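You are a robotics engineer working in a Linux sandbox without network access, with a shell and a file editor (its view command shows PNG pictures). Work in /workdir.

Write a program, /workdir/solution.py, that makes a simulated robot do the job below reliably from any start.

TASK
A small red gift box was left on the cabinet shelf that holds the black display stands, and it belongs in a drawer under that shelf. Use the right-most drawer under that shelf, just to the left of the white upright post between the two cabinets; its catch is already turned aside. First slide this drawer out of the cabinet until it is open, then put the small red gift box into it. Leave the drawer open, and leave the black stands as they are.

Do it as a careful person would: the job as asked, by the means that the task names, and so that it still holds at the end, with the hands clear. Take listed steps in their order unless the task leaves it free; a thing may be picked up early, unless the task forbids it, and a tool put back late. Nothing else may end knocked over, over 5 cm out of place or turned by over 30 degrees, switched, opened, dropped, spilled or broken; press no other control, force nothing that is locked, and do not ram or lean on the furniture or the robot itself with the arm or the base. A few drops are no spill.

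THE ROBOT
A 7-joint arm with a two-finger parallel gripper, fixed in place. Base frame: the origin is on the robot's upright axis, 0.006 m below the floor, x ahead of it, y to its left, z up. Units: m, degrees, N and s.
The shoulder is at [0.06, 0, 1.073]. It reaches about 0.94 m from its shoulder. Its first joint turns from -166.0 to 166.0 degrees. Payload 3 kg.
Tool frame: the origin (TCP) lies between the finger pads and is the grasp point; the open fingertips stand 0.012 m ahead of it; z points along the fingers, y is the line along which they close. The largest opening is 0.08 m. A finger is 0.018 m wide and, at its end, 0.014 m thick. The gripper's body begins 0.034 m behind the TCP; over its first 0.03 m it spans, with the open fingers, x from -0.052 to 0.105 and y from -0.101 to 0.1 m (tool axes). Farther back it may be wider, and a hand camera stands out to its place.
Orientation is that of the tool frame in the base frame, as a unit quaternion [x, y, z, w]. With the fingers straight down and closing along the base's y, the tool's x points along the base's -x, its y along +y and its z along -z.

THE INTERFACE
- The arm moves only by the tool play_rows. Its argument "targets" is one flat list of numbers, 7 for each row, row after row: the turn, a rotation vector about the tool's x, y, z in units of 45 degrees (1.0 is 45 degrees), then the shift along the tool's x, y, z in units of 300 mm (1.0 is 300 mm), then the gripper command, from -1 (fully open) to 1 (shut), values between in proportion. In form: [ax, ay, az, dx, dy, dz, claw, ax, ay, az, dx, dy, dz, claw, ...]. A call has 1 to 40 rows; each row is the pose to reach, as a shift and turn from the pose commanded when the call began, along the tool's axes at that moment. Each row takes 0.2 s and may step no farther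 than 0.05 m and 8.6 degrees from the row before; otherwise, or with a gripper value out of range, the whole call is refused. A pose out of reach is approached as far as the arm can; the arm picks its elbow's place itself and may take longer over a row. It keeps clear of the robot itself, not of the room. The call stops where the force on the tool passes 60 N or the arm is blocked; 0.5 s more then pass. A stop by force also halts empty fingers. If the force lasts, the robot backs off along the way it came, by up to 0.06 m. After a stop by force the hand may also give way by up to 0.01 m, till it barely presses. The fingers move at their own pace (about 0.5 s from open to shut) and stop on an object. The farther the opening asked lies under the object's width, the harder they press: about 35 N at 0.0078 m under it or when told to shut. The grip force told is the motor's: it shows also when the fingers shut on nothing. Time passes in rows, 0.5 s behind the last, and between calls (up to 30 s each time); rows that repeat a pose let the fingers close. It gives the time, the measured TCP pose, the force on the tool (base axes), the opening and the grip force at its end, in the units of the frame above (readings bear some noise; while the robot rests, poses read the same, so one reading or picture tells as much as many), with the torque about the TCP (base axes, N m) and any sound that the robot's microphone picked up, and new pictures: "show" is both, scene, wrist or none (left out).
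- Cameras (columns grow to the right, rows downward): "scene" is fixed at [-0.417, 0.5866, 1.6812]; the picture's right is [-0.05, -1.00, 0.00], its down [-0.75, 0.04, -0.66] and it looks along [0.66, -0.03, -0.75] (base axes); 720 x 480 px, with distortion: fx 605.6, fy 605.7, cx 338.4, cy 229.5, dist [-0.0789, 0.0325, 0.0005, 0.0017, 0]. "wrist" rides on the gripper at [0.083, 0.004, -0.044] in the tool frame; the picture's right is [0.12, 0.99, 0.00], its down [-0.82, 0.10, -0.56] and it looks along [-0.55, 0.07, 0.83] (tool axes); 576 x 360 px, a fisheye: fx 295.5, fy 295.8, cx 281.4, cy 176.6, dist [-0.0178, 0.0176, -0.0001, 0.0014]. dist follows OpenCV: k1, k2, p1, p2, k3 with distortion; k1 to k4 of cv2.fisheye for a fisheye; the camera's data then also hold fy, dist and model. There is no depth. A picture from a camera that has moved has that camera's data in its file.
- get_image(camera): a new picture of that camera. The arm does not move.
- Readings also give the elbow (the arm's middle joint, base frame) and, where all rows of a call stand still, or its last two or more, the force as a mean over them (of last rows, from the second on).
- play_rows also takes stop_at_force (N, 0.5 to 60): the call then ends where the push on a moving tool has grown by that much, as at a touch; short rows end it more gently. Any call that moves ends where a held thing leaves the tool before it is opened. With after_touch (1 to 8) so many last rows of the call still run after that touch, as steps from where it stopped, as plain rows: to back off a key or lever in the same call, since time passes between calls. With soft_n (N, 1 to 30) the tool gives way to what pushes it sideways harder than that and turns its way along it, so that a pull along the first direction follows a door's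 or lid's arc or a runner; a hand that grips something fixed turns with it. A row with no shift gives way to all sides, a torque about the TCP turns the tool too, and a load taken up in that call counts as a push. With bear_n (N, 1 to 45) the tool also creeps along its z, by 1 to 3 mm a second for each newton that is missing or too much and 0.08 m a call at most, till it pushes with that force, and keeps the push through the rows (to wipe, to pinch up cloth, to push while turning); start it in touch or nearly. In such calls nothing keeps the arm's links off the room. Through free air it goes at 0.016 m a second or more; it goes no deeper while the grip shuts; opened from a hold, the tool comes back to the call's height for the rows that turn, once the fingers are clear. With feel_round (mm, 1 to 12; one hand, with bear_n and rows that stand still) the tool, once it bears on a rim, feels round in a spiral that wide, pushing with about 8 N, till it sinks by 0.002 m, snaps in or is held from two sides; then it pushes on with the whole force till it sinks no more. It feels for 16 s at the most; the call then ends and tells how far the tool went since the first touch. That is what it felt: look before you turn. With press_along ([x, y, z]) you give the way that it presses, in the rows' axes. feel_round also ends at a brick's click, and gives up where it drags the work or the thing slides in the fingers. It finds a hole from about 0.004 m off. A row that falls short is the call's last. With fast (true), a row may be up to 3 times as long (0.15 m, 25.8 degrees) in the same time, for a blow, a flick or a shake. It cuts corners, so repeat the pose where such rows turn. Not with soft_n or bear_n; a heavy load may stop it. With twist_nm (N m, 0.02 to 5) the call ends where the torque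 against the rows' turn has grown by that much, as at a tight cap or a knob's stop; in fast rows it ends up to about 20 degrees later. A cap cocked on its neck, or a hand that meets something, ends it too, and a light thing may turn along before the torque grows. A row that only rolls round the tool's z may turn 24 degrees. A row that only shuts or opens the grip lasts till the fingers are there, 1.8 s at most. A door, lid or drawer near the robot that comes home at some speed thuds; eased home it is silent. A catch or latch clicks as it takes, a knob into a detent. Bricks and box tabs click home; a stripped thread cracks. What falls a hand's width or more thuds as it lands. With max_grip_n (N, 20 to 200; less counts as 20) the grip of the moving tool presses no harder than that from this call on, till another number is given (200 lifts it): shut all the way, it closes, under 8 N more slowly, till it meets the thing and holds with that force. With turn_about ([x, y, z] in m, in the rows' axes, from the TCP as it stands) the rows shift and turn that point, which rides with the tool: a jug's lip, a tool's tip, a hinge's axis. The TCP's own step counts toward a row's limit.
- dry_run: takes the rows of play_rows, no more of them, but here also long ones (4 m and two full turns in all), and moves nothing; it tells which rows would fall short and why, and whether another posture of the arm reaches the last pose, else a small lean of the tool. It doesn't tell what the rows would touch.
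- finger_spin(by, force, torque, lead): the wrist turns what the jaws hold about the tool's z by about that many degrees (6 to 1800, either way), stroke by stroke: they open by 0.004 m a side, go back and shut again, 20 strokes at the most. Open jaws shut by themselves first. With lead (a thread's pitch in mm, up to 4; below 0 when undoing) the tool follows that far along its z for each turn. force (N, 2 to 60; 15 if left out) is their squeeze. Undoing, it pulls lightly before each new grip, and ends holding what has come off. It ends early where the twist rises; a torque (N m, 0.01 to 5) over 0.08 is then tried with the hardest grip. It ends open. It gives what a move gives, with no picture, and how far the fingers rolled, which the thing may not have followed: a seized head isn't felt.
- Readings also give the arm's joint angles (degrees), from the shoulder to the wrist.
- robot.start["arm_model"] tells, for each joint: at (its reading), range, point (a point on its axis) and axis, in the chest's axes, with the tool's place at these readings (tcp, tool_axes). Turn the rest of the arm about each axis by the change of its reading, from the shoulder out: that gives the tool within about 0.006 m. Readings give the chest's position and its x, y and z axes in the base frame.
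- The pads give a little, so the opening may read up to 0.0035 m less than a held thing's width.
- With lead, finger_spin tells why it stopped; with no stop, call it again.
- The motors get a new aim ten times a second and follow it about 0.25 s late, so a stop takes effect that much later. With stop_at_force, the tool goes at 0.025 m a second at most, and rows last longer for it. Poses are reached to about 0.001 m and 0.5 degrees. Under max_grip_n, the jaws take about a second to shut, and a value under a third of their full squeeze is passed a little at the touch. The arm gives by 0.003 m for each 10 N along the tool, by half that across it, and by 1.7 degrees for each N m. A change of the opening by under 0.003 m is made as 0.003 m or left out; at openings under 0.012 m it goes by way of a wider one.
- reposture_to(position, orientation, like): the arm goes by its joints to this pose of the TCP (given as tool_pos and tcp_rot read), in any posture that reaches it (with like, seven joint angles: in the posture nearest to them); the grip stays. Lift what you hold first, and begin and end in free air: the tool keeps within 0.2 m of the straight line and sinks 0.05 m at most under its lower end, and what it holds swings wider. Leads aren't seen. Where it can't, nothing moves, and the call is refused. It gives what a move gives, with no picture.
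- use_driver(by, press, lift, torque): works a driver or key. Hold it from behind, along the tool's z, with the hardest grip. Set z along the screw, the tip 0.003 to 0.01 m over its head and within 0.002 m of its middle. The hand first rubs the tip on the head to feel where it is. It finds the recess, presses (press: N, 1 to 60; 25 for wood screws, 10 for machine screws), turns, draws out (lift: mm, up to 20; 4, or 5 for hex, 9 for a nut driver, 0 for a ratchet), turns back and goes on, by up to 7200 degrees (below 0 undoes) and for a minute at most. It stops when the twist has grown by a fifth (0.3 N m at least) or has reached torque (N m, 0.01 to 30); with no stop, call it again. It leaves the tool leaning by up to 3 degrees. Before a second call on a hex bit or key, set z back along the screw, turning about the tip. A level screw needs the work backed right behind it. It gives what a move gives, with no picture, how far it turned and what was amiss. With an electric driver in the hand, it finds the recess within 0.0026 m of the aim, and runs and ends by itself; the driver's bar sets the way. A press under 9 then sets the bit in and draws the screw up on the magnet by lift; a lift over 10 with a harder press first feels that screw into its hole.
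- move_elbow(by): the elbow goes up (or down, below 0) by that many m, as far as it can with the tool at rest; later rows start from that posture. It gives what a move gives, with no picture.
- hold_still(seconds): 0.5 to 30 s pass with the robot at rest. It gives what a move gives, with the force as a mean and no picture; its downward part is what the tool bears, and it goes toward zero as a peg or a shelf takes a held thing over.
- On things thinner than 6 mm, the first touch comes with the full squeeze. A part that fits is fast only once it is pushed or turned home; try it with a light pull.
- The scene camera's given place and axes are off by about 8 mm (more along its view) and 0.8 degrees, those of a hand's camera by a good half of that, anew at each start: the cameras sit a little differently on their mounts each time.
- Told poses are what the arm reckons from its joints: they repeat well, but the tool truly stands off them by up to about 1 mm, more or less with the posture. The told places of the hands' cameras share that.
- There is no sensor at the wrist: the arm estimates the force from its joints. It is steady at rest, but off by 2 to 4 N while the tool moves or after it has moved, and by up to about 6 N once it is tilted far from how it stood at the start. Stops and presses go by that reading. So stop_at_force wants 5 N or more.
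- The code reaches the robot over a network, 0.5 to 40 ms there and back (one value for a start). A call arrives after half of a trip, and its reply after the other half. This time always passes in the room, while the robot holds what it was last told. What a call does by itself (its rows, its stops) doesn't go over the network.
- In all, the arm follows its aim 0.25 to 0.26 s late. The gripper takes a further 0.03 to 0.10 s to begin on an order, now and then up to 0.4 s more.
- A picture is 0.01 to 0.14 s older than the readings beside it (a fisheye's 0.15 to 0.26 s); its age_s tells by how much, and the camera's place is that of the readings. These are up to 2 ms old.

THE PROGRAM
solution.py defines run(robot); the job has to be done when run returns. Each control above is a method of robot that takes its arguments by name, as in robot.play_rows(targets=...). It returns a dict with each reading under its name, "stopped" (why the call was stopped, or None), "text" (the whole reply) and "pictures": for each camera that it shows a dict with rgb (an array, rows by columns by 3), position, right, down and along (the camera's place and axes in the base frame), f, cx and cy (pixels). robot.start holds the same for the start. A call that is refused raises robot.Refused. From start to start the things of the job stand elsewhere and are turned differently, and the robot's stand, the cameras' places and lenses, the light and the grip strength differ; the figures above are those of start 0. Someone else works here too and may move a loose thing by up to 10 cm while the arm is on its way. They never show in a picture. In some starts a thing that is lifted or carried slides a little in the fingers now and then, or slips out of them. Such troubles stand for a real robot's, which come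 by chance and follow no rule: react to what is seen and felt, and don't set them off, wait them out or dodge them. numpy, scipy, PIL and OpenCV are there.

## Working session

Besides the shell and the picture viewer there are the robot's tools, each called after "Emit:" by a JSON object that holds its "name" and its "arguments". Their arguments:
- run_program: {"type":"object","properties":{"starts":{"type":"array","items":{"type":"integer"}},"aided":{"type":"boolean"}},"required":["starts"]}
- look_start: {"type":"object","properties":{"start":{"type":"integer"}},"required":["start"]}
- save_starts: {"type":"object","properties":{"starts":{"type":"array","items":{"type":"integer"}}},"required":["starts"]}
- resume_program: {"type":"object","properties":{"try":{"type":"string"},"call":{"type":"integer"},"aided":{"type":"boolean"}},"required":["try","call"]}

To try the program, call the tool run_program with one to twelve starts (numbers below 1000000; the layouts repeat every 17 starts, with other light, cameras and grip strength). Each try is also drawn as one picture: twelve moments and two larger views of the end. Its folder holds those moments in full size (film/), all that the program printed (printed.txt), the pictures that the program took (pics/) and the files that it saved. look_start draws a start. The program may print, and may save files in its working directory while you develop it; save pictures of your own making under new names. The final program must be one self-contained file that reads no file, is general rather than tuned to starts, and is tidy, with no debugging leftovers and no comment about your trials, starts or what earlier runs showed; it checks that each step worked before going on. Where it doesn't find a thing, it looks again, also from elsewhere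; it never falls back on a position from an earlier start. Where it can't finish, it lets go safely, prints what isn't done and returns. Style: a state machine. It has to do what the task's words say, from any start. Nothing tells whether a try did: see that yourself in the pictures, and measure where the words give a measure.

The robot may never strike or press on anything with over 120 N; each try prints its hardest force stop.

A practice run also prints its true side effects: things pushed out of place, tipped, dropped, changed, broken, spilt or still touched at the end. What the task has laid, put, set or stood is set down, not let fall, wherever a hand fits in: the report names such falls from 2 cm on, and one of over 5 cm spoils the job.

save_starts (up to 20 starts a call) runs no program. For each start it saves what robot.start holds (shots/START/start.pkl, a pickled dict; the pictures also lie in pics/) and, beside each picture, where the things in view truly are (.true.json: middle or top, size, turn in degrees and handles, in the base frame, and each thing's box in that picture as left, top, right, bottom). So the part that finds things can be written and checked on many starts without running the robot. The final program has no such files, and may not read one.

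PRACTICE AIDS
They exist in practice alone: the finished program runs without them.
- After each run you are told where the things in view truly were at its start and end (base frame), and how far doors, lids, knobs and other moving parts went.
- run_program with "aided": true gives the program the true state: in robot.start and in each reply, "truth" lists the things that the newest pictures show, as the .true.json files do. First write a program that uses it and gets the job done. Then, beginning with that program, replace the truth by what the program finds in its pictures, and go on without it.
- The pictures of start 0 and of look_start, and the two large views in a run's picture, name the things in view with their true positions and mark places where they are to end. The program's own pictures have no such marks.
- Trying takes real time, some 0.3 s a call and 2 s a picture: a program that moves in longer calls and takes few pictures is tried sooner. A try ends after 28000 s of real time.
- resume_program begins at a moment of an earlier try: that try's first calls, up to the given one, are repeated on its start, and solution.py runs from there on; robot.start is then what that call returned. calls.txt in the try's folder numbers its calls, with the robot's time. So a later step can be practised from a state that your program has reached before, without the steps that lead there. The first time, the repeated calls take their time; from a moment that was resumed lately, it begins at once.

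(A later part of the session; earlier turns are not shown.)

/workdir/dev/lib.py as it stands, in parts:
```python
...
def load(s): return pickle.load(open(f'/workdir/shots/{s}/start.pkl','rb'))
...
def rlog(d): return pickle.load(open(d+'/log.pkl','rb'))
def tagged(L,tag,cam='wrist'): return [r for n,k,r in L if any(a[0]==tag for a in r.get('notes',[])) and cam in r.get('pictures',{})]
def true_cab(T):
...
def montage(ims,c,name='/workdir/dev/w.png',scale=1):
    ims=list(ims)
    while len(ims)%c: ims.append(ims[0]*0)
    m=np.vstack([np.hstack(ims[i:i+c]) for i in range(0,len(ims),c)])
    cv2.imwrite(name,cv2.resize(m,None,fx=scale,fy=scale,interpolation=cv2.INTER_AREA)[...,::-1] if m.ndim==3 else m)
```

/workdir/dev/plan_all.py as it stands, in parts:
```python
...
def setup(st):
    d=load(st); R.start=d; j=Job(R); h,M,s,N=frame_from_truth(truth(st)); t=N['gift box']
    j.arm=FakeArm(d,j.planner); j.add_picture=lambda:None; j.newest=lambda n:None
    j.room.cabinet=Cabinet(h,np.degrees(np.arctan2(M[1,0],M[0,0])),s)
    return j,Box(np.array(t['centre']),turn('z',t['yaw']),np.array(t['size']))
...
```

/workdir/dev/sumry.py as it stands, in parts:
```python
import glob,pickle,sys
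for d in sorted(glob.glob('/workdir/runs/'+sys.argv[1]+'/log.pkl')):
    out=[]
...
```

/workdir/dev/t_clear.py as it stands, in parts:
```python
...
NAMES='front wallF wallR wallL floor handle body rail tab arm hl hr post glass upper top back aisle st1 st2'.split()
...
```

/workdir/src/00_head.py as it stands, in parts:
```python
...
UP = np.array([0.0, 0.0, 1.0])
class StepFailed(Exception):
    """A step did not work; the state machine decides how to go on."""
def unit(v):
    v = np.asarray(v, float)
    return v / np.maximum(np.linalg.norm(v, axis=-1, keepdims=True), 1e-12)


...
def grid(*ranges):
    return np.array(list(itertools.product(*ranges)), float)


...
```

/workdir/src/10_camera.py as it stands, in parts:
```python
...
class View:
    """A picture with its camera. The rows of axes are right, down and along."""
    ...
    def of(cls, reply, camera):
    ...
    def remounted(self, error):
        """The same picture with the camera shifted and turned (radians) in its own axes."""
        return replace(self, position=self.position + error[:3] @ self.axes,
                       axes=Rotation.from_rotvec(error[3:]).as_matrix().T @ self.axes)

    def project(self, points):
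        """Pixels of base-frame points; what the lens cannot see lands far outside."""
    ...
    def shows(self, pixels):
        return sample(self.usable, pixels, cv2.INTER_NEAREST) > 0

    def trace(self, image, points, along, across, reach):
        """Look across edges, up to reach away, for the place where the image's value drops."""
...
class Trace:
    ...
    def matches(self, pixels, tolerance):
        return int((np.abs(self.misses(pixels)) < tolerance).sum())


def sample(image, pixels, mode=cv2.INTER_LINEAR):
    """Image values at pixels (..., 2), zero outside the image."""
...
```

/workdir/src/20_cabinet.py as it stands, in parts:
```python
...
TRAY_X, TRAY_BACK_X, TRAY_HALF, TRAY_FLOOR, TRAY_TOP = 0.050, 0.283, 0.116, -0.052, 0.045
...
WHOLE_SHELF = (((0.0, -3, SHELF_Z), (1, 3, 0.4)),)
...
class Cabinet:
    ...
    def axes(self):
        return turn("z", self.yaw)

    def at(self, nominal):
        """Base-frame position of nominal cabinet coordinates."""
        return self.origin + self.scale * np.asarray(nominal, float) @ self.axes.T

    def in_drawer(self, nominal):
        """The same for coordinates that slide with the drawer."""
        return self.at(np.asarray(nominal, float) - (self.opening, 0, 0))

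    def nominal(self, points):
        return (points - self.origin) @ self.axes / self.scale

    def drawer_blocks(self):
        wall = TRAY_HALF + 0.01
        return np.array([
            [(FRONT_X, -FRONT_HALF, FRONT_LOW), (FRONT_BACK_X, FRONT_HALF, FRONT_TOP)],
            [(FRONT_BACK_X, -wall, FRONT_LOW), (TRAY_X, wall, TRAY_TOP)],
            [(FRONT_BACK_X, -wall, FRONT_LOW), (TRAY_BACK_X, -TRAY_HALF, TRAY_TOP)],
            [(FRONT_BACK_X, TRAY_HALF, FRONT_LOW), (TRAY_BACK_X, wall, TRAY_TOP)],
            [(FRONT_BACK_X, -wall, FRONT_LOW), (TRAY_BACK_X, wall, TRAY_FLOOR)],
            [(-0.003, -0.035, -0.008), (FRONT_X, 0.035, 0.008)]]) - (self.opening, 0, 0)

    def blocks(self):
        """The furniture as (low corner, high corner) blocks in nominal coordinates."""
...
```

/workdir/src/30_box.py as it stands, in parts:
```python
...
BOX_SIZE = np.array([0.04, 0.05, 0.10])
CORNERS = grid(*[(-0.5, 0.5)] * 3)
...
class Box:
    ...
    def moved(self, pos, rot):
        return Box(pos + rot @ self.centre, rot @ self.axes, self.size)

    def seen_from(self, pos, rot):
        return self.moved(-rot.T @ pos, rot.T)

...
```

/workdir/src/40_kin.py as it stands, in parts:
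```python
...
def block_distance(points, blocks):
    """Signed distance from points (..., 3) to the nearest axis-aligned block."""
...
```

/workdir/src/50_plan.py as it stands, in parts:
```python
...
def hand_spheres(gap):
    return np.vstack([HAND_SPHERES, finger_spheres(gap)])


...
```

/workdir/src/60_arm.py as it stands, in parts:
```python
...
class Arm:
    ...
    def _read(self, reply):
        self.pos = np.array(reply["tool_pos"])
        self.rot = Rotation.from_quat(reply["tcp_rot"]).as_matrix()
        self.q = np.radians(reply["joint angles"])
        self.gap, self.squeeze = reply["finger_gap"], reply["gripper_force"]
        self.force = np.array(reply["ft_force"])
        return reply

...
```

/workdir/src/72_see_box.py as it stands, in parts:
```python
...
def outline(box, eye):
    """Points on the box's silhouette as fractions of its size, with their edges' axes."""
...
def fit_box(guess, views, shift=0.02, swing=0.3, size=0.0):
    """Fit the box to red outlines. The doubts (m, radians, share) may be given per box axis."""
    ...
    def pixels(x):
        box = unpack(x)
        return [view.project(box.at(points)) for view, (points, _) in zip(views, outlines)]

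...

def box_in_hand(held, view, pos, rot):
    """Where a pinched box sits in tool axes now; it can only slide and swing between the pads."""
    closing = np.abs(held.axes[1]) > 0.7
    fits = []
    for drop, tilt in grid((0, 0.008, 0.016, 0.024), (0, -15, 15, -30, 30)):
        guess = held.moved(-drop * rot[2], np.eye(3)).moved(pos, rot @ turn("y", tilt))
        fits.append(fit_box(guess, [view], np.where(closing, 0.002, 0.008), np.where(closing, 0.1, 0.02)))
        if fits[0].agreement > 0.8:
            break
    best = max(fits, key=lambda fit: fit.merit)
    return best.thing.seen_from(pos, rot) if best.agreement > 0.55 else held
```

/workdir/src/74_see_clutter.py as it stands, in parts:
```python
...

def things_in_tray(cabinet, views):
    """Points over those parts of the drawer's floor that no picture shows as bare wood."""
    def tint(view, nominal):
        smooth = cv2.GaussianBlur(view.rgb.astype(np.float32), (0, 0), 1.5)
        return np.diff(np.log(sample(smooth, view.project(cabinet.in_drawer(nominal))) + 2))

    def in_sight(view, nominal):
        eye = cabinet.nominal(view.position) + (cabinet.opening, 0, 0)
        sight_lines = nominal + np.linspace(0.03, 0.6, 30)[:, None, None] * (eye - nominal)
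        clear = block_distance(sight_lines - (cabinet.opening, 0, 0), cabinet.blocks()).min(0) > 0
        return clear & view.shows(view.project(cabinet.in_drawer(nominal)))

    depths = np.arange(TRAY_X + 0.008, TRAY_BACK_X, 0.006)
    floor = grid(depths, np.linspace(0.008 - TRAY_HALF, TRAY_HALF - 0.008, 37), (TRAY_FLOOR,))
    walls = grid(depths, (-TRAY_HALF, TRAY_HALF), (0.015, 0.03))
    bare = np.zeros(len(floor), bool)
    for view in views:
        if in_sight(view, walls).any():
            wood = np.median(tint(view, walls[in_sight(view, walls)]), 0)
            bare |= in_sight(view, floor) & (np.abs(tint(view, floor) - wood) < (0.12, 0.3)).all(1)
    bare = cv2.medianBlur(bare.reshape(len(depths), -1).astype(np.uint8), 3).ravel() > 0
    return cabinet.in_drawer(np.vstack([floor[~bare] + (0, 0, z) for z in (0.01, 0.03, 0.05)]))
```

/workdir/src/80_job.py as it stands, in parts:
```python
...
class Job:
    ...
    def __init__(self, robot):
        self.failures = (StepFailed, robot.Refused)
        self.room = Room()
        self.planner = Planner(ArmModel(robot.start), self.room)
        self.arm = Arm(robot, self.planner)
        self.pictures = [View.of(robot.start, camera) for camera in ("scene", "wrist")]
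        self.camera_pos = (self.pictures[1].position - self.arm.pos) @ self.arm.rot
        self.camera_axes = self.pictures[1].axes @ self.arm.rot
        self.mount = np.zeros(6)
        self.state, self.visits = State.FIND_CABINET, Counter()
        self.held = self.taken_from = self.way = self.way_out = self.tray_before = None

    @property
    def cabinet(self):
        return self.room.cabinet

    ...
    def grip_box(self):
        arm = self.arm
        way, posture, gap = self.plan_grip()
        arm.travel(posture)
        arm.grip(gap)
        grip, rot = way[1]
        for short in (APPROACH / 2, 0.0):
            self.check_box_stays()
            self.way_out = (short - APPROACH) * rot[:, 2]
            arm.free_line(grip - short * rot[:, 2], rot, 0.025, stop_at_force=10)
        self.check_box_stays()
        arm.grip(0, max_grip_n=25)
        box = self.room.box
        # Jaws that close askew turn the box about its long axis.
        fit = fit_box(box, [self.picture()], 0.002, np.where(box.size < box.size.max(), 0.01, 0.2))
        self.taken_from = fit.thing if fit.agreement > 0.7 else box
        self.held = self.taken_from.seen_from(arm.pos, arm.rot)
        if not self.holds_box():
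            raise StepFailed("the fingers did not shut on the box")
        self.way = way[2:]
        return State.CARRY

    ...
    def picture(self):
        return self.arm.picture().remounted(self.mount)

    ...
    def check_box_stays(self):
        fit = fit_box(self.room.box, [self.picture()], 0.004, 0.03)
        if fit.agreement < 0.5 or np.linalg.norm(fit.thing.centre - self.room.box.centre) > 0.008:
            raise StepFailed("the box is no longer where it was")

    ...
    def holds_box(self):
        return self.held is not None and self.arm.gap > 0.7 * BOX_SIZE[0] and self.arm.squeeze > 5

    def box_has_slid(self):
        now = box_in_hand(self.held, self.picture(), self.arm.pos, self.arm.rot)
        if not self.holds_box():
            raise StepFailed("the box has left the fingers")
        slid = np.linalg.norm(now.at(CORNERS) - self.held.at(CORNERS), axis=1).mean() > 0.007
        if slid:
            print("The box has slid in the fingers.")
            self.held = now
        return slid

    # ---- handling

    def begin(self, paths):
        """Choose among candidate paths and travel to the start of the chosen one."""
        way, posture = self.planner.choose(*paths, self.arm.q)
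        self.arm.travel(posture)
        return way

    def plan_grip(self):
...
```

View /workdir/runs/017_start124/film.png

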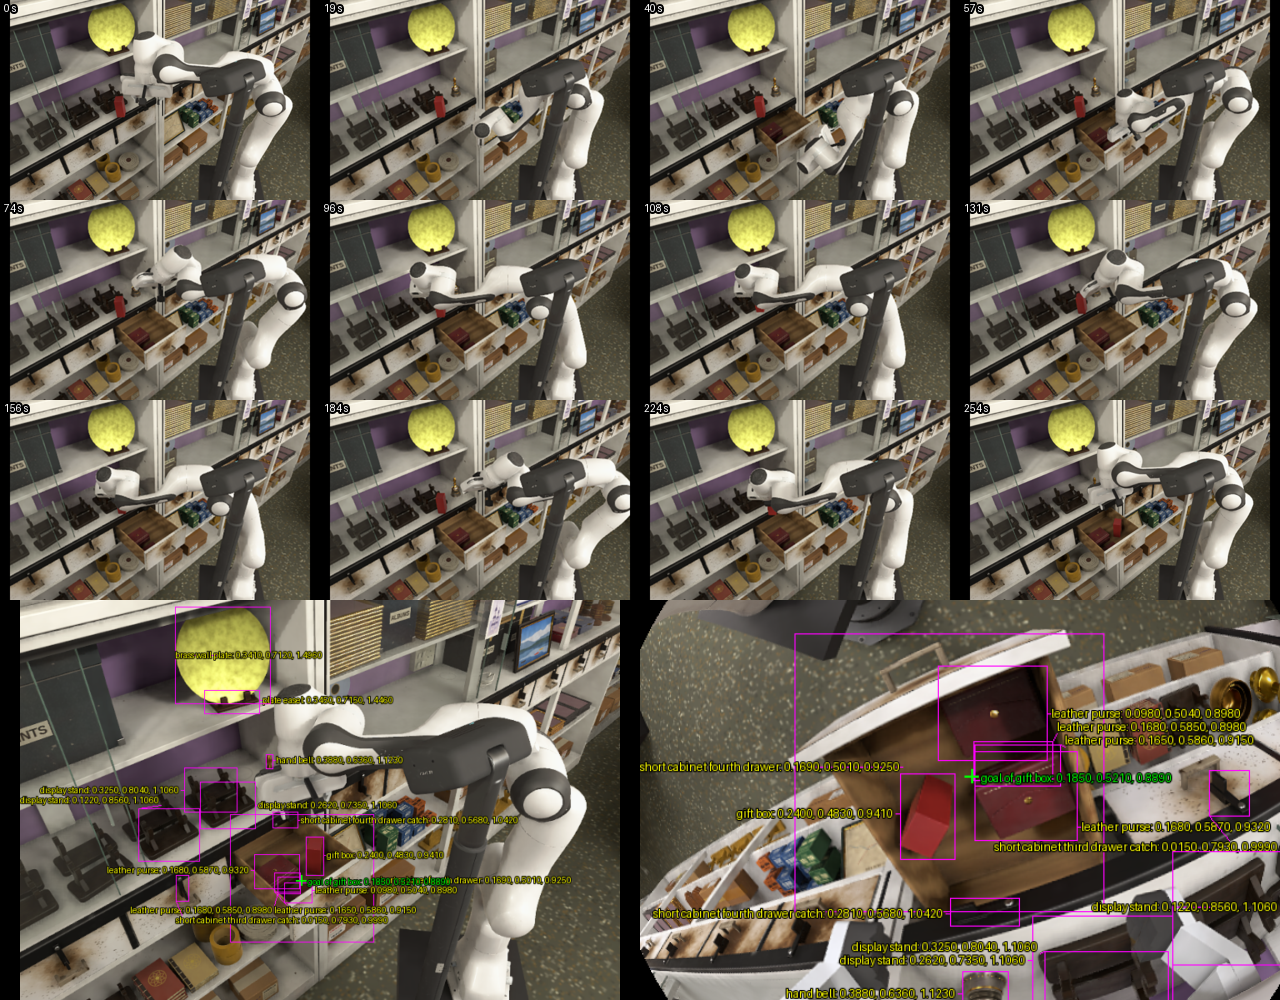

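```bash
cd /workdir/dev && sed -n '79,93p;121,134p;162,190p' ../runs/017_start124/trace.txt | cut -c1-170; python3 - <<'E'
from lib import *
L=rlog('/workdir/runs/017_start124')
ims=[]
for i,(n,k,r) in enumerate(L):
    if 'wrist' in r.get('pictures',{}) and r['gripper_force']>10:
        im=r['pictures']['wrist']['rgb'][:,110:470].copy(); cv2.putText(im,str(i),(5,30),0,1,(255,255,0),2); ims.append(im)
print(len(ims)); montage(ims,5,scale=.8)
E
```

```text
65 106.3 play 3 {'max_grip_n': 25} [0.1977, 0.6769, 1.1486] [84, 23, 3, 80, -34, 78, -93] [-0.7, 0.5, 1.8] 0.0412 22.3  
66 107.0 play 1 {'show': 'wrist'} [0.1977, 0.6769, 1.1486] [84, 23, 3, 80, -34, 78, -93] [-0.7, 0.5, 1.8] 0.0412 22.9  
# CARRY cpu 15.2
67 108.4 play 4  [0.1976, 0.6768, 1.1845] [84, 23, 4, 75, -33, 82, -95] [0.3, 0.0, -1.3] 0.0412 22.2  
68 109.1 play 1 {'show': 'wrist'} [0.1976, 0.6768, 1.1847] [84, 23, 4, 75, -33, 82, -95] [0.3, -0.1, -1.1] 0.0412 21.6  
# CARRY cpu 15.4
69 110.8 play 3  [0.2197, 0.6575, 1.1866] [82, 19, 3, 81, -33, 80, -96] [-0.4, -1.1, -1.0] 0.0412 21.6  
70 111.5 play 1 {'show': 'wrist'} [0.22, 0.6574, 1.1872] [82, 19, 3, 81, -33, 80, -96] [-0.2, -0.9, -0.9] 0.0412 22.6  
# PUT_BACK cpu 16.0
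71 113.1 play 4  [0.2034, 0.6775, 1.1873] [88, 23, 2, 78, -48, 83, -87] [-1.3, 1.0, 0.1] 0.0412 22.3  
72 117.9 play 24 {'stop_at_force': 6} [0.2038, 0.6777, 1.1525] [88, 23, 2, 82, -48, 80, -84] [-0.2, -1.2, 0.7] 0.0412 22.7 stopped in row 22: the force on the tool change
73 119.2 play 3  [0.2039, 0.6777, 1.1525] [88, 23, 2, 82, -48, 80, -84] [-0.2, -1.4, 0.3] 0.0633 0.0  
74 121.1 play 7  [0.1451, 0.6777, 1.2074] [92, 24, 5, 74, -48, 90, -86] [0.0, -1.8, -0.1] 0.0633 0.1  
75 122.4 play 3  [0.1449, 0.6776, 1.2076] [92, 24, 5, 74, -48, 90, -86] [-0.3, -2.0, -0.3] 0.0801 0.1  
# FIND_BOX cpu 16.0
101 162.0 play 3 {'max_grip_n': 25} [0.2246, 0.6768, 1.1468] [81, 22, 5, 82, -37, 75, -91] [-0.6, -0.3, 0.6] 0.0412 22.4  
102 162.7 play 1 {'show': 'wrist'} [0.2246, 0.6768, 1.1468] [81, 22, 5, 82, -37, 75, -91] [-0.8, -0.3, 0.6] 0.0412 22.3  
# CARRY cpu 22.9
103 163.8 play 3  [0.2251, 0.676, 1.181] [81, 22, 5, 77, -37, 79, -94] [0.3, 0.5, -1.0] 0.0412 22.2  
104 164.5 play 1 {'show': 'wrist'} [0.2252, 0.6761, 1.1807] [81, 22, 5, 77, -37, 79, -94] [0.4, 0.9, -0.9] 0.0412 22.0  
105 165.4 play 1  [0.2204, 0.6703, 1.1815] [81, 21, 6, 80, -36, 78, -93] [0.0, 0.5, 0.0] 0.0412 22.7  
106 166.2 play 1 {'show': 'wrist'} [0.2201, 0.6704, 1.181] [81, 21, 6, 80, -36, 78, -93] [0.2, 0.2, -0.6] 0.0412 22.1  
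# PUT_BACK cpu 23.2
107 167.1 play 1  [0.223, 0.6781, 1.1819] [82, 23, 5, 76, -39, 80, -92] [1.4, -0.8, 0.0] 0.0412 23.0  
108 170.4 play 14 {'stop_at_force': 6} [0.2238, 0.6782, 1.1537] [81, 23, 5, 81, -39, 77, -90] [-0.9, 0.3, -0.7] 0.0412 22.4  
109 171.8 play 3  [0.2238, 0.6783, 1.1536] [81, 23, 5, 81, -39, 77, -90] [-0.9, 0.3, 0.5] 0.0633 0.1  
110 173.7 play 7  [0.1769, 0.6779, 1.2177] [85, 23, 7, 71, -39, 87, -92] [0.6, -0.9, -0.5] 0.0633 0.1  
111 175.0 play 3  [0.1769, 0.6778, 1.2177] [85, 23, 7, 71, -39, 87, -92] [0.5, -0.9, 0.0] 0.0801 0.0  
# FIND_BOX cpu 23.2
137 215.2 play 3 {'max_grip_n': 25} [0.2265, 0.6764, 1.146] [81, 22, 5, 82, -37, 75, -90] [0.4, -0.2, 2.0] 0.0412 22.3  
138 215.9 play 1 {'show': 'wrist'} [0.2265, 0.6764, 1.146] [81, 22, 5, 82, -37, 75, -90] [0.3, -0.2, 2.0] 0.0412 22.5  
# CARRY cpu 30.3
139 217.1 play 3  [0.2264, 0.6775, 1.18] [81, 22, 5, 77, -36, 79, -93] [0.4, -0.4, -1.1] 0.0412 22.3  
140 217.8 play 1 {'show': 'wrist'} [0.2265, 0.6774, 1.1801] [81, 22, 5, 77, -36, 79, -93] [0.1, -0.4, -1.1] 0.0412 22.3  
141 218.5 play 1  [0.2205, 0.6703, 1.1802] [81, 21, 5, 80, -37, 79, -92] [-0.1, -0.6, -0.5] 0.0412 22.3  
142 219.3 play 1 {'show': 'wrist'} [0.2206, 0.6703, 1.1805] [81, 21, 5, 80, -37, 79, -92] [-0.2, -1.0, -0.5] 0.0412 22.3  
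# CARRY cpu 30.6
143 220.7 play 2  [0.2208, 0.6704, 1.2037] [81, 21, 6, 76, -37, 82, -94] [0.3, -0.4, -1.2] 0.0412 22.2  
144 221.5 play 1 {'show': 'wrist'} [0.2205, 0.67, 1.2041] [81, 21, 6, 76, -37, 82, -94] [0.1, -0.5, -1.1] 0.0412 21.8  
145 223.6 play 8  [0.1593, 0.5981, 1.2048] [83, 6, 8, 96, -36, 80, -87] [0.9, -0.8, -0.8] 0.0412 22.2  
146 224.3 play 1 {'show': 'wrist'} [0.1597, 0.5982, 1.2048] [83, 6, 8, 96, -36, 80, -87] [0.6, -0.9, -0.8] 0.0412 22.2  
# CARRY cpu 31.2
147 225.6 play 1  [0.153, 0.5908, 1.2043] [83, 5, 9, 98, -36, 80, -87] [0.5, -0.6, -0.7] 0.0412 22.6  
148 226.3 play 1 {'show': 'wrist'} [0.1532, 0.5909, 1.2043] [83, 5, 9, 98, -36, 80, -87] [0.3, -0.7, -0.6] 0.0412 22.0  
149 229.2 play 11  [0.2192, 0.4769, 1.2045] [77, -17, 2, 122, -26, 67, -96] [1.5, -0.5, -2.1] 0.0412 22.1  
150 230.0 play 1 {'show': 'wrist'} [0.2188, 0.4773, 1.2046] [77, -17, 2, 122, -26, 67, -96] [1.3, -0.6, -2.0] 0.0412 22.3  
# CARRY cpu 32.0
151 231.8 play 4  [0.2346, 0.4787, 1.2051] [74, -14, 8, 120, -39, 72, -81] [-1.2, -1.0, -0.7] 0.0412 22.2  
152 232.5 play 1 {'show': 'wrist'} [0.2343, 0.4786, 1.2055] [74, -14, 8, 120, -39, 72, -81] [-1.1, -0.6, -0.3] 0.0412 22.1  
153 236.3 play 15  [0.2317, 0.4783, 1.0357] [71, -5, 9, 134, -48, 55, -64] [0.8, 0.4, 0.0] 0.0412 22.1  
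154 237.0 play 1 {'show': 'wrist'} [0.2322, 0.4783, 1.0355] [71, -5, 9, 134, -48, 55, -64] [0.7, 0.6, -0.1] 0.0412 22.5  
# SET_DOWN cpu 32.7
155 242.4 play 23 {'stop_at_force': 6} [0.2333, 0.4792, 0.9911] [70, 0, 10, 135, -52, 52, -58] [-0.3, 0.2, -0.7] 0.0412 22.7  
156 243.7 play 3  [0.2333, 0.4791, 0.9911] [70, 0, 10, 135, -52, 52, -58] [-0.3, 0.1, -0.3] 0.0633 0.1  
157 246.0 play 9  [0.2332, 0.4785, 1.0913] [70, -9, 10, 131, -44, 61, -71] [0.6, 0.6, -0.8] 0.0633 0.0  
158 247.3 play 3  [0.2333, 0.4784, 1.0913] [70, -9, 11, 131, -44, 61, -70] [0.6, 0.4, -0.7] 0.0801 0.1  
# CHECK_RESULT cpu 32.8
159 249.8 repo 4.7  [0.1806, 0.4782, 1.2198] [64, -3, 12, 98, 0, 98, -1] [1.9, -0.3, 0.8] 0.0801 0.0  
15
```

View /workdir/dev/w.png

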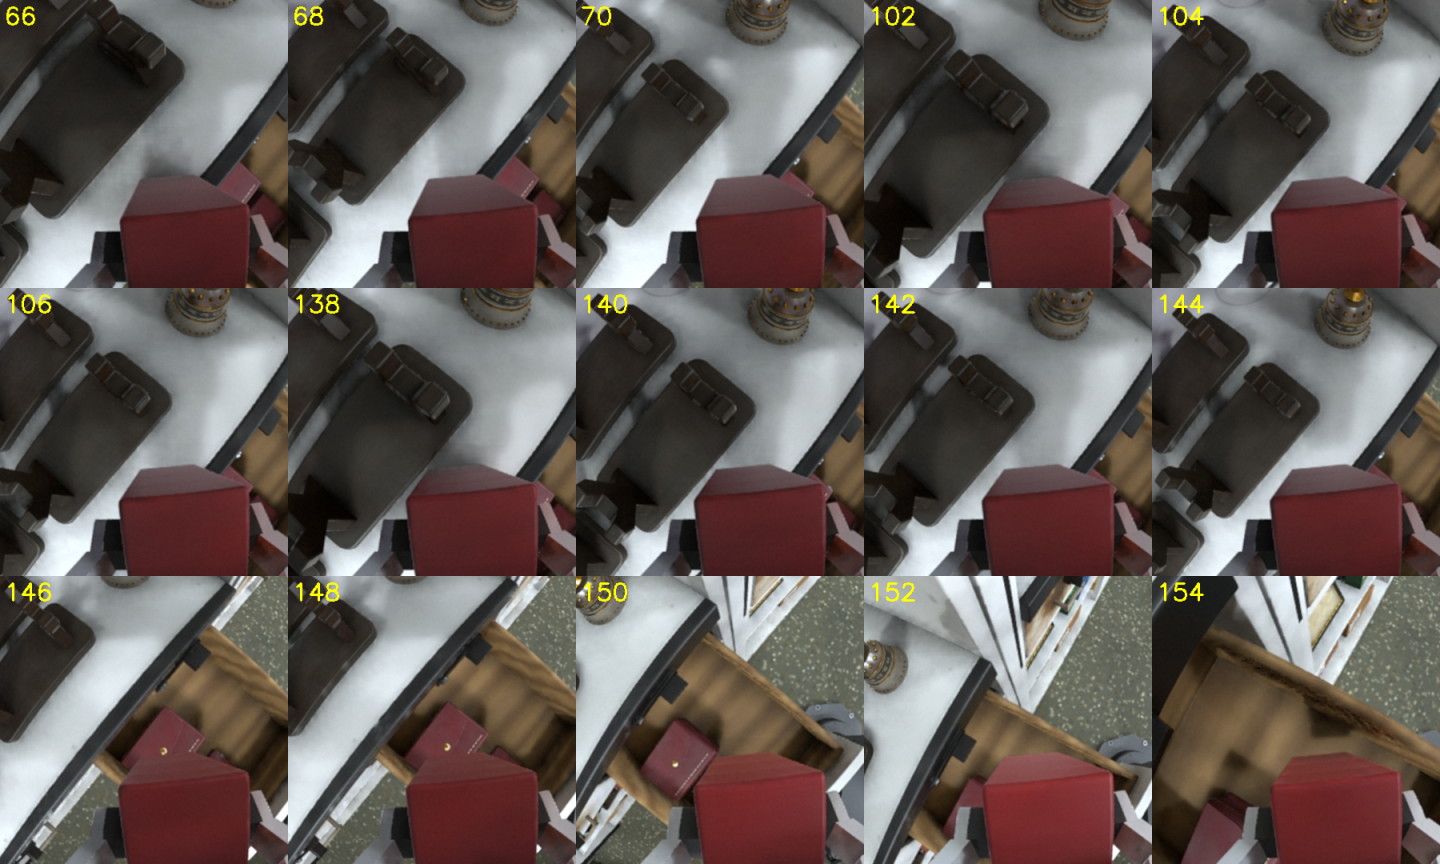

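```bash
cd /workdir/dev && export OMP_NUM_THREADS=1 OPENBLAS_NUM_THREADS=1 && cat t_held.py; cat > t_slide.py <<'E'
from lib import *
import os
def carries_logged(pat='*'):
    for d in sorted(glob.glob('/workdir/runs/'+pat)):
        if not os.path.exists(d+'/room.pkl'): continue
        L=rlog(d); R_=pickle.load(open(d+'/room.pkl','rb'))
        if len(R_)<6: continue
        c,b,P,T,m,n=R_
        rs=[(i,r) for i,(nm,k,r) in enumerate(L) if i>=n and 'wrist' in r.get('pictures',{}) and r['gripper_force']>10 and r['finger_gap']>.025]
        if not rs: continue
        yield d[-12:],Box(**b),[(i,View.of(r,'wrist').remounted(m),np.array(r['tool_pos']),Rotation.from_quat(r['tcp_rot']).as_matrix()) for i,r in rs]
def tight(box,view,tol=1.5,reach=0.001):
    pts,al=outline(box,view.position); t=view.trace(view.redness,box.at(pts),al@box.axes.T,(pts*(1-al))@box.axes.T,reach)
    return t.matches(view.project(box.at(pts)),tol),t.in_sight
if __name__=='__main__':
  for name,box,S in carries_logged():
    i,v,p,r=S[0]; fit=fit_box(box,[v],0.002,np.where(box.size<box.size.max(),0.01,0.2)); held=(fit.thing if fit.agreement>.7 else box).seen_from(p,r)
    out=[]
    for i,v,p,r in S:
        now=box_in_hand(held,v,p,r)
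        out.append('%d/%d:%.0f'%(*tight(held.moved(p,r),v),1000*np.linalg.norm(now.at(CORNERS)-held.at(CORNERS),axis=1).mean()))
    print(name,'%.2f'%fit.agreement,*out,flush=True)
E
python3 t_slide.py
```

```text
from lib import *
np.set_printoptions(precision=1)
F=pickle.load(open('fits.pkl','rb'))
for d in RUNS:
    L=rlog(d); cab,m=F[d]; W=lambda t:[View.of(r,'wrist').remounted(m['wrist']) for r in tagged(L,t)]
    if not W('held'): continue
    b=fit_box(true_box(L[0][2]['truth']),W('box'),size=0.03).thing
    pr=lambda r:(np.array(r['tool_pos']),Rotation.from_quat(r['tcp_rot']).as_matrix())
    held=b.seen_from(*pr(tagged(L,'atgrip')[0])); o=[]
    for t in('pregrip','atgrip'):
        f=fit_box(b,W(t),0.004,0.03); o.append('%.2f %.1f'%(f.agreement,np.linalg.norm(f.thing.centre-b.centre)*1000))
    for v,r in zip(W('held'),tagged(L,'held')):
        t=time.process_time(); n=box_in_hand(held,v,*pr(r)); w=n.moved(*pr(r)); tb=true_box(r['truth'])
        o.append('| moved %.1f err %s tilt %.0f/%s %.1fs'%(np.linalg.norm(n.at(CORNERS)-held.at(CORNERS),axis=1).mean()*1000,(w.centre-tb.centre)*1000,np.degrees(np.arccos(w.upright()[0][2])),[x['tilt'] for x in r['truth'] if x['name']=='gift box'][0],time.process_time()-t))
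    print(d[-7:],*o)
/011_start13 0.25 0/51:24 18/51:9 9/51:17 11/51:0
s/011_start4 0.33 10/66:0 9/66:0 8/66:0 7/66:0 2/66:0
s/011_start6 0.47 14/59:5
012_start100 0.42 1/60:31 5/60:0 5/60:30 0/60:30
012_start103 0.34 2/55:0 1/53:0 3/53:0 0/53:0 0/54:0
012_start107 0.46 3/76:0 2/76:0 1/76:0 3/76:0 1/76:0
012_start109 0.48 12/59:31 6/59:31 2/59:31 6/59:30 10/59:30
012_start114 0.47 14/56:0 17/57:0 20/57:0 20/57:0 15/57:0
012_start116 0.44 13/57:6 12/57:0 5/57:0 11/57:0 11/57:0
/013_start17 0.85 39/43:1 38/43:1 32/43:1 34/43:1 26/43:1 35/44:1 18/43:1
/014_start26 0.90 37/38:1 28/38:1 25/38:2 32/38:2 32/38:1 33/38:1
/014_start45 0.83 34/38:1 33/38:1 25/38:4 29/38:3 33/38:1
/014_start64 0.78 14/15:3 13/15:5 14/16:2 10/16:0 13/16:0 12/15:2
/014_start75 0.85 35/38:1 34/38:1 29/38:3 25/38:4 28/38:3 35/38:1
/015_start32 0.80 41/48:1 40/48:1 21/48:1 32/48:1 31/48:1 31/48:2 36/48:2
017_start120 0.74 29/36:2 20/36:3 26/36:2 25/37:2 23/37:3 0/36:0
017_start121 0.68 9/35:5 2/35:7 6/35:7 6/35:3 3/35:5 0/35:5
017_start122 0.88 30/31:1 26/31:1 24/31:3 25/31:2 26/31:2
017_start123 0.92 33/33:1 33/33:2 24/33:1 28/33:2 24/33:2 27/33:2 26/33:0
017_start124 0.80 41/48:6 36/48:5 35/48:23 37/48:22 11/48:25 8/48:23 23/48:4 38/48:4 36/48:4
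017_start125 0.93 38/38:1 37/38:1 35/38:1 25/38:2 25/38:2 25/38:1
017_start126 0.85 35/38:1 25/38:1 14/38:3 20/38:6 21/38:3 28/38:2
017_start127 0.92 33/33:6 22/33:2 22/33:1 24/33:3 12/33:8 21/33:19 23/33:4 28/33:2
017_start128 0.62 9/31:4 5/31:4 6/31:4 7/31:3 7/31:4 8/31:3
```

```bash
cd /workdir/dev && export OMP_NUM_THREADS=1 OPENBLAS_NUM_THREADS=1 && python3 - <<'E'
p='/workdir/src/72_see_box.py'; s=open(p).read()
s=s.replace('''def box_in_hand(held, view, pos, rot):''','''def edges_kept(before, now, box):
    """The share of a held box's edges that two wrist pictures show at the same pixels."""
    cover = np.zeros_like(now.usable)
    hull = cv2.convexHull(now.project(box.at(1.15 * grid(*[(-0.5, 0, 0.5)] * 3))).astype(np.int32))
    cv2.fillConvexPoly(cover, hull, 1)
    old, new = (np.stack(np.gradient(view.redness), -1)[cover * now.usable > 0] for view in (before, now))
    sharp = np.linalg.norm(old, axis=1) > 12
    return (unit(old) * unit(new))[sharp].sum() / max(sharp.sum(), 1)


def box_in_hand(held, view, pos, rot):''')
open(p,'w').write(s)
E
cat > t_slide2.py <<'E'
from t_slide import *
for d in sorted(glob.glob('/workdir/runs/*')):
    if not os.path.exists(d+'/log.pkl') or d[-12:]<'' : continue
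    try: L=rlog(d)
    except Exception: continue
    out=[]; ref=None
    for i,(nm,k,r) in enumerate(L):
        hold=r.get('gripper_force',0)>10 and r['finger_gap']>.025
        if 'gripper_force' in r and not hold:
            if ref is not None: out.append('|')
            ref=None; continue
        if 'wrist' not in r.get('pictures',{}) or not hold: continue
        v=View.of(r,'wrist'); p,ro=np.array(r['tool_pos']),Rotation.from_quat(r['tcp_rot']).as_matrix()
        if ref is None:
            ref=v; y=ro[:,1]; x=unit(np.cross(y,UP)); held=Box(p-.03*UP,np.c_[y,-x,UP],BOX_SIZE*1.05).seen_from(p,ro); out.append('@%d'%i)
        else: out.append('%.2f'%edges_kept(ref,v,held.moved(p,ro)))
    print(d[-12:],*out,flush=True)
E
python3 t_slide2.py
```

```text
Traceback (most recent call last):
  File "/workdir/dev/t_slide2.py", line 7, in <module>
    for i,(nm,k,r) in enumerate(L):
          ^^^^^^^^
ValueError: not enough values to unpack (expected 3, got 2)
```

```bash
cd /workdir/dev && export OMP_NUM_THREADS=1 OPENBLAS_NUM_THREADS=1 && sed -i "s/    out=\[\]; ref=None/    if len(L[0])!=3: continue\n    out=[]; ref=None/" t_slide2.py && python3 t_slide2.py
```

```text
s/007_start1
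s/007_start3
s/008_start1 @51 0.28 |
s/008_start2 @46 0.97 |
s/008_start3 @42 1.00 |
s/008_start4 @43 0.14 |
s/009_start0 @48 1.00 |
/009_start10 @47 0.99 |
/009_start11 @42 0.99 |
/009_start13
/009_start15
/009_start16 @43 0.92 |
s/009_start5 @51 0.98 |
s/009_start6 @42 0.99 |
s/009_start8 @50 0.98 |
s/009_start9 @42 0.60 |
/011_start13 @52 0.93 0.99 0.98 |
/011_start15
s/011_start4 @66 0.99 0.99 0.98 1.00 |
s/011_start6 @47 |
012_start100 @51 0.98 0.98 0.96 |
012_start103 @65 0.99 0.99 0.98 0.00 |
012_start107 @96 0.99 0.99 0.97 0.99 |
012_start109 @48 0.98 0.97 0.93 0.98 |
012_start114 @49 0.99 0.99 0.97 0.99 |
012_start116 @47 0.99 0.98 0.97 0.99 |
/013_start17 @81 0.99 0.94 0.98 0.69 0.97 0.96 |
/013_start45
/014_start26 @49 0.97 0.96 0.98 0.93 0.94 |
/014_start45 @55 0.93 0.96 0.91 0.92 |
/014_start64 @60 1.00 0.99 0.86 0.98 0.99 |
/014_start75 @51 0.95 0.93 0.92 0.93 0.95 |
/015_start29 @73 |
/015_start32 @73 | @102 1.00 1.00 0.99 0.99 0.95 0.99 |
017_start120 @64 0.99 0.99 0.99 0.92 0.05 |
017_start121 @50 0.99 0.99 0.99 0.92 0.96 |
017_start122 @50 0.96 0.95 0.92 0.93 |
017_start123 @49 0.87 0.90 0.91 0.88 0.95 0.87 |
017_start124 @66 0.75 0.76 | @102 0.92 0.91 | @138 0.92 0.91 0.91 0.86 0.90 0.91 0.94 0.98 |
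017_start125 @49 0.99 1.00 0.99 0.99 0.99 |
017_start126 @48 0.91 0.90 0.96 0.88 0.94 |
017_start127 @59 1.00 | @96 1.00 1.00 0.98 0.63 0.99 1.00 0.99 |
017_start128 @53 0.98 | @82 0.98 0.98 0.98 0.91 0.94 |
```

```bash
cd /workdir/dev && export OMP_NUM_THREADS=1 OPENBLAS_NUM_THREADS=1 && python3 - <<'E'
from lib import *
ims=[]
for d in ('008_start1','008_start4','009_start9','012_start103','017_start120','017_start127'):
    L=rlog('/workdir/runs/'+d)
    H=[(i,r) for i,(n,k,r) in enumerate(L) if 'wrist' in r.get('pictures',{}) and r['gripper_force']>10 and r['finger_gap']>.025]
    pair=H[-2:] if d!='017_start127' else H[-5:-3]
    for i,r in pair:
        im=r['pictures']['wrist']['rgb'][:,110:470].copy(); cv2.putText(im,d[-3:]+' %d'%i,(5,30),0,1,(255,255,0),2); ims.append(im)
        print(d,i,r['tool_pos'],r['finger_gap'],[(t['centre'],t['tilt']) for t in r.get('truth',[]) if t['name']=='gift box'])
montage(ims,4,scale=.9)
E
tail -22 ../runs/017_start120/trace.txt | cut -c1-200
```

```text
008_start1 51 [0.3817, 0.5516, 1.1966] 0.0429 [([0.38, 0.55, 1.162], 2)]
008_start1 55 [0.4714, 0.2593, 1.0253] 0.0427 [([0.47, 0.26, 0.991], 2)]
008_start4 43 [0.331, 0.6608, 1.036] 0.0464 [([0.331, 0.661, 0.993], 0)]
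008_start4 47 [0.5294, 0.5252, 0.8917] 0.0462 [([0.54, 0.534, 0.844], 19)]
009_start9 42 [0.0999, 0.6118, 1.0762] 0.038 [([0.101, 0.612, 1.049], 4)]
009_start9 46 [0.3172, 0.4983, 0.9124] 0.0378 [([0.317, 0.499, 0.885], 4)]
012_start103 71 [0.4643, 0.2376, 1.2216] 0.0429 []
012_start103 73 [0.465, 0.237, 1.0325] 0.0429 []
017_start120 72 [0.4714, 0.2457, 1.2158] 0.0429 []
017_start120 74 [0.4719, 0.2449, 1.0258] 0.0429 []
017_start127 102 [0.3681, 0.6997, 1.0596] 0.0472 []
017_start127 104 [0.306, 0.6381, 1.0593] 0.0472 []
65 104.1 play 4  [0.3823, 0.5542, 1.215] [50, 1, 5, 104, 31, 55, -60] [0.7, -0.6, -0.4] 0.0429 25.0  
66 104.8 play 1 {'show': 'wrist'} [0.3822, 0.5542, 1.2147] [50, 1, 5, 104, 31, 55, -60] [0.7, -0.7, -0.4] 0.0429 24.7  
67 107.8 play 12  [0.4744, 0.4567, 1.2145] [42, 0, -2, 104, 35, 64, -72] [0.4, -2.4, -0.5] 0.0429 24.9  
68 108.5 play 1 {'show': 'wrist'} [0.4744, 0.4568, 1.2146] [42, 0, -2, 104, 34, 64, -72] [0.4, -2.5, -0.6] 0.0429 24.4  
69 110.9 play 9  [0.4035, 0.3885, 1.215] [41, -17, -2, 123, 34, 62, -73] [1.6, 0.8, -2.9] 0.0429 24.6  
70 111.6 play 1 {'show': 'wrist'} [0.4035, 0.3887, 1.2151] [41, -17, -2, 123, 34, 62, -73] [1.6, 1.0, -2.3] 0.0429 24.5  
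71 115.1 play 14  [0.4713, 0.2456, 1.2159] [36, -9, -17, 110, 30, 93, -114] [-0.2, -0.9, 0.1] 0.0429 24.3  
72 115.8 play 1 {'show': 'wrist'} [0.4714, 0.2457, 1.2158] [36, -9, -17, 109, 30, 93, -114] [-0.4, -0.4, -0.1] 0.0429 24.6  
73 119.6 play 16  [0.4719, 0.2449, 1.0261] [36, -2, -16, 128, 34, 70, -128] [0.8, -1.3, 0.5] 0.0429 24.6  
74 120.3 play 1 {'show': 'wrist'} [0.4719, 0.2449, 1.0258] [36, -2, -16, 128, 34, 70, -128] [0.8, -1.4, 0.3] 0.0429 24.3  
# SET_DOWN cpu 13.1
75 124.7 play 23 {'stop_at_force': 6} [0.4721, 0.2447, 0.9964] [35, 1, -16, 130, 36, 68, -131] [1.9, -0.1, 1.2] 0.0429 24.7 stopped in row 18: the force on the tool changed by as much as was asked; th
76 126.1 play 3  [0.4713, 0.2453, 0.9962] [35, 1, -16, 130, 36, 68, -131] [1.2, -0.8, 0.4] 0.0648 0.2  
77 128.4 play 9  [0.4717, 0.2451, 1.0963] [34, -6, -15, 123, 32, 79, -122] [0.2, -0.4, -0.4] 0.0648 0.2  
78 129.7 play 3  [0.4717, 0.2451, 1.0963] [34, -6, -15, 123, 32, 79, -122] [0.3, -0.4, -0.4] 0.0798 0.1  
# CHECK_RESULT cpu 13.1
79 131.6 repo 1.4  [0.4383, 0.2624, 1.1698] [36, -10, -7, 114, 14, 89, -78] [1.3, -0.6, 0.0] 0.0798 0.1  
80 133.4 repo 1.1  [0.4111, 0.2584, 1.2565] [39, -14, 0, 106, -5, 99, -33] [1.4, 1.5, 0.7] 0.0798 0.0  
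81 134.1 play 1 {'show': 'wrist'} [0.4115, 0.258, 1.2569] [38, -14, 0, 106, -5, 99, -33] [1.8, 0.3, 1.4] 0.0798 0.0  
82 136.3 repo 1.9  [0.3147, 0.2767, 1.2801] [42, -30, 3, 117, 3, 94, 19] [1.8, 0.2, -0.3] 0.0798 0.1  
83 137.1 play 1 {'show': 'wrist'} [0.3149, 0.2766, 1.2802] [42, -30, 3, 117, 3, 94, 19] [1.8, -0.1, 0.2] 0.0798 0.0  
# cpu 15.225866437
```

View /workdir/dev/w.png

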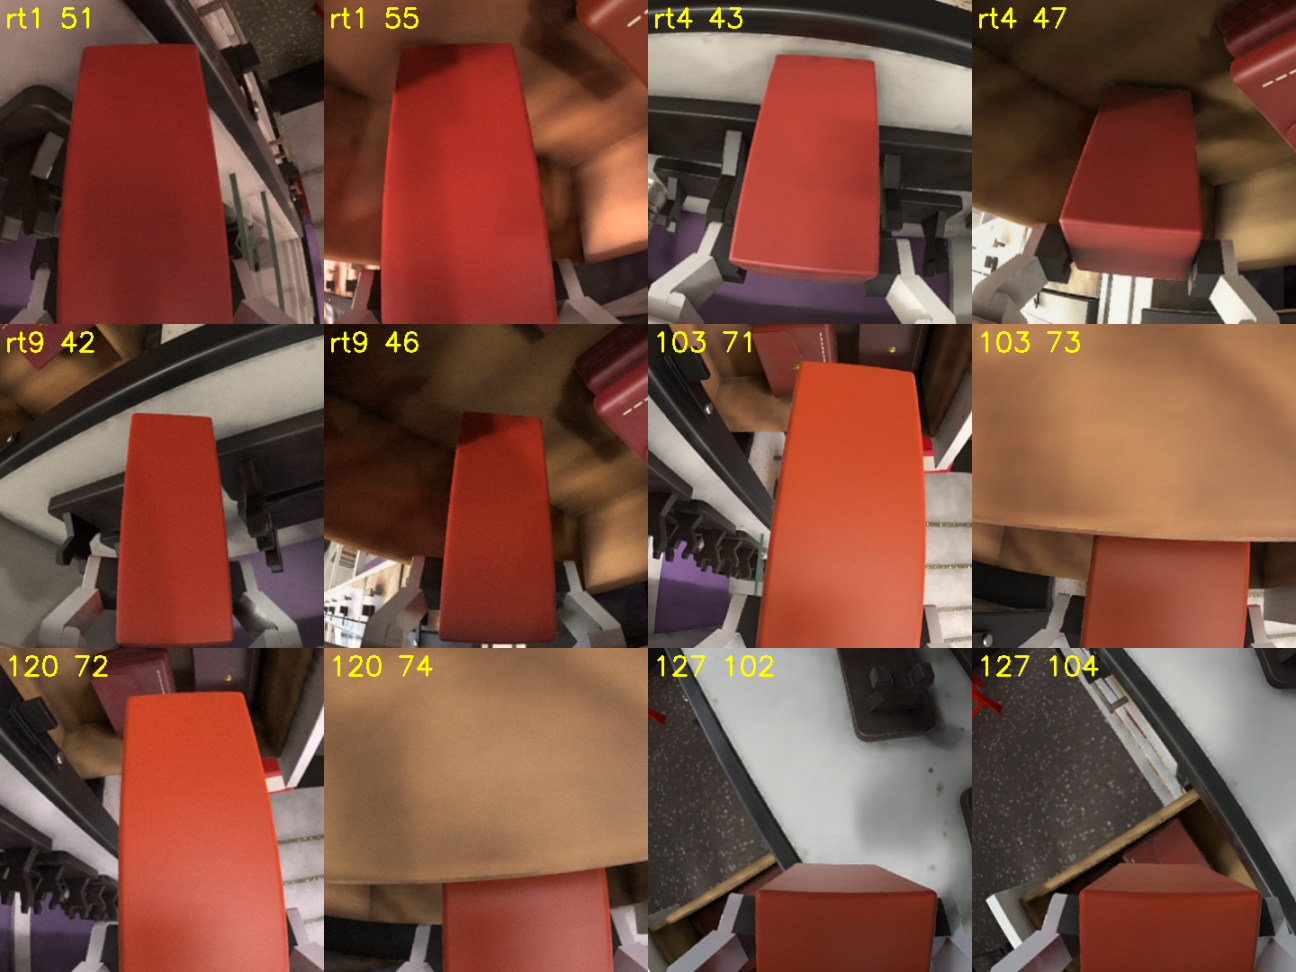

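```bash
cd /workdir/dev && export OMP_NUM_THREADS=1 OPENBLAS_NUM_THREADS=1 && python3 - <<'E'
p='/workdir/src/20_cabinet.py'; s=open(p).read()
s=s.replace('''    def drawer_blocks(self):''','''    def hides(self, points, eye):
        """Which of the base-frame points the furniture hides from that eye."""
        sight_lines = points + np.linspace(0.03, 0.97, 50)[:, None, None] * (eye - points)
        return block_distance(self.nominal(sight_lines), self.blocks()).min(0) < 0

    def drawer_blocks(self):''')
open(p,'w').write(s)
p='/workdir/src/74_see_clutter.py'; s=open(p).read()
a=s.index('def things_in_tray')
s=s[:a]+'''def things_in_tray(cabinet, views):
    """Points over those parts of the drawer's floor that no picture shows as bare wood."""
    def tint(view, points):
        smooth = cv2.GaussianBlur(view.rgb.astype(np.float32), (0, 0), 1.5)
        return np.diff(np.log(sample(smooth, view.project(points)) + 2))

    def in_sight(view, points):
        return view.shows(view.project(points)) & ~cabinet.hides(points, view.position)

    depths = np.arange(TRAY_X + 0.008, TRAY_BACK_X, 0.006)
    across = np.linspace(0.008 - TRAY_HALF, TRAY_HALF - 0.008, 37)
    floor = cabinet.in_drawer(grid(depths, across, (TRAY_FLOOR,)))
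    walls = cabinet.in_drawer(grid(depths, (-TRAY_HALF, TRAY_HALF), (0.015, 0.03)))
    bare = np.zeros(len(floor), bool)
    for view in views:
        if in_sight(view, walls).any():
            wood = np.median(tint(view, walls[in_sight(view, walls)]), 0)
            bare |= in_sight(view, floor) & (np.abs(tint(view, floor) - wood) < (0.12, 0.3)).all(1)
    bare = cv2.medianBlur(bare.reshape(len(depths), -1).astype(np.uint8), 3).ravel() > 0
    return np.vstack([floor[~bare] + cabinet.scale * rise * UP for rise in (0.01, 0.03, 0.05)])


'''
open(p,'w').write(s)
p='/workdir/src/80_job.py'; s=open(p).read()
old=s[s.index('    def box_has_slid(self):'):s.index('    # ---- handling')]
s=s.replace(old,'''    def box_has_slid(self):
        arm, view = self.arm, self.picture()
        if not self.holds_box():
            raise StepFailed("the box has left the fingers")
        box = self.held.moved(arm.pos, arm.rot)
        if (self.cabinet.hides(box.at(CORNERS), view.position).any()
                or edges_kept(self.held_view, view, box) > 0.5):
            return False
        now = box_in_hand(self.held, view, arm.pos, arm.rot)
        if np.linalg.norm(now.at(CORNERS) - self.held.at(CORNERS), axis=1).mean() < 0.007:
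            return False
        print("The box has slid in the fingers.")
        self.held, self.held_view = now, view
        return True

''')
s=s.replace('''        box = self.room.box
        # Jaws that close askew turn the box about its long axis.
        fit = fit_box(box, [self.picture()], 0.002,''','''        box, self.held_view = self.room.box, self.picture()
        # Jaws that close askew turn the box about its long axis.
        fit = fit_box(box, [self.held_view], 0.002,''')
s=s.replace('''        self.held = self.taken_from = self.way = self.way_out = self.tray_before = None
''','''        self.held = self.held_view = self.taken_from = None
        self.way = self.way_out = self.tray_before = None
''')
open(p,'w').write(s)
E
cat > t_stay.py <<'E'
from t_slide import *
for d in sorted(glob.glob('/workdir/runs/'+sys.argv[1])):
    if not os.path.exists(d+'/room.pkl'): continue
    L=rlog(d); c,b,P,T,m,n=pickle.load(open(d+'/room.pkl','rb')); box=Box(**b); o=[]
    for nm,k,r in L[n:]:
        if r['gripper_force']>10: break
        if 'wrist' in r.get('pictures',{}):
            f=fit_box(box,[View.of(r,'wrist').remounted(m)],0.004,0.03); o.append('%.2f/%d/%.1f'%(f.agreement,f.in_sight[0],1000*np.linalg.norm(f.thing.centre-box.centre)))
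    print(d[-12:],*o)
E
python3 t_stay.py '01[2-7]*'
```

```text
012_start100 0.95/76/1.9 0.85/76/1.9 0.85/45/3.8
012_start103 0.84/78/2.1 0.78/78/2.3 0.91/44/3.4
012_start107 0.95/76/2.3 0.82/76/2.5 0.84/53/2.8
012_start109 0.89/76/2.4 0.82/76/2.2 0.83/43/3.4
012_start114 0.96/68/1.0 0.96/68/1.2 0.75/49/0.6
012_start116 0.94/68/0.7 0.86/68/1.8 0.83/45/3.2
/013_start17 0.96/68/5.2 0.91/32/5.3 0.92/59/4.1
/014_start26 0.93/70/2.0 0.93/70/1.9 0.85/58/3.4
/014_start45 0.94/76/1.0 0.85/76/1.9 0.91/44/2.4
/014_start64 0.85/68/2.7 0.69/32/2.8 0.71/21/3.0
/014_start75 0.87/76/1.7 0.86/76/2.2 0.87/44/3.3
/015_start29
/015_start32 0.86/76/1.8 0.86/76/2.2 0.80/48/3.9
017_start120 0.69/78/2.8 0.75/58/2.7 0.87/44/4.0
017_start121 0.81/70/2.4 0.86/70/2.7 0.75/45/2.4
017_start122 0.94/68/1.9 0.93/68/2.5 0.93/38/2.0
017_start123 0.96/68/0.9 0.96/68/1.0 0.91/41/2.1
017_start124 0.79/36/3.2 0.90/36/2.5 0.77/58/3.6
017_start125 0.96/76/1.3 0.96/76/1.7 0.94/44/3.2
017_start126 0.86/76/2.3 0.86/76/1.9 0.84/41/3.2
017_start127 0.66/32/1.1 0.91/32/2.2 0.88/49/1.1
017_start128 0.89/70/3.5 0.81/70/3.1 0.84/40/2.8
```

```bash
cd /workdir/dev && export OMP_NUM_THREADS=1 OPENBLAS_NUM_THREADS=1 && python3 - <<'E'
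p='/workdir/src/80_job.py'; s=open(p).read()
s=s.replace("if fit.agreement < 0.5 or np.linalg.norm(fit.thing.centre - self.room.box.centre) > 0.008:","if fit.agreement < 0.45 or np.linalg.norm(fit.thing.centre - self.room.box.centre) > 0.01:")
open(p,'w').write(s)
from t_clear import *
for st in range(0,97):
    try: j,box=setup(st)
    except KeyError: continue
    a=j.arm; c=j.cabinet; sph=hand_spheres(.08); C=a.pos+sph[:,:3]@a.rot.T
    D=np.array([block_distance(c.nominal(C),[b])*c.scale-sph[:,3] for b in [*c.blocks(),*WHOLE_SHELF]])
    if D.min()<.03: print(st,c.nominal(a.pos),'%.0f'%(1000*D.min()),NAMES[D.min(1).argmin()],D.min(0).argmin())
d=load(94); montage([d['pictures']['scene']['rgb'],cv2.resize(d['pictures']['wrist']['rgb'],(720,480))],2)
E
```

```text
9 [-0.084  0.44   0.37 ] 2 st1 6
21 [-0.135  0.209  0.337] 23 st1 6
26 [-0.112  0.069  0.341] 5 st1 6
34 [-0.067 -0.359  0.418] -1 post 11
68 [-0.045 -0.148  0.398] 0 st1 24
94 [-0.086  0.218  0.346] -20 st1 6
```

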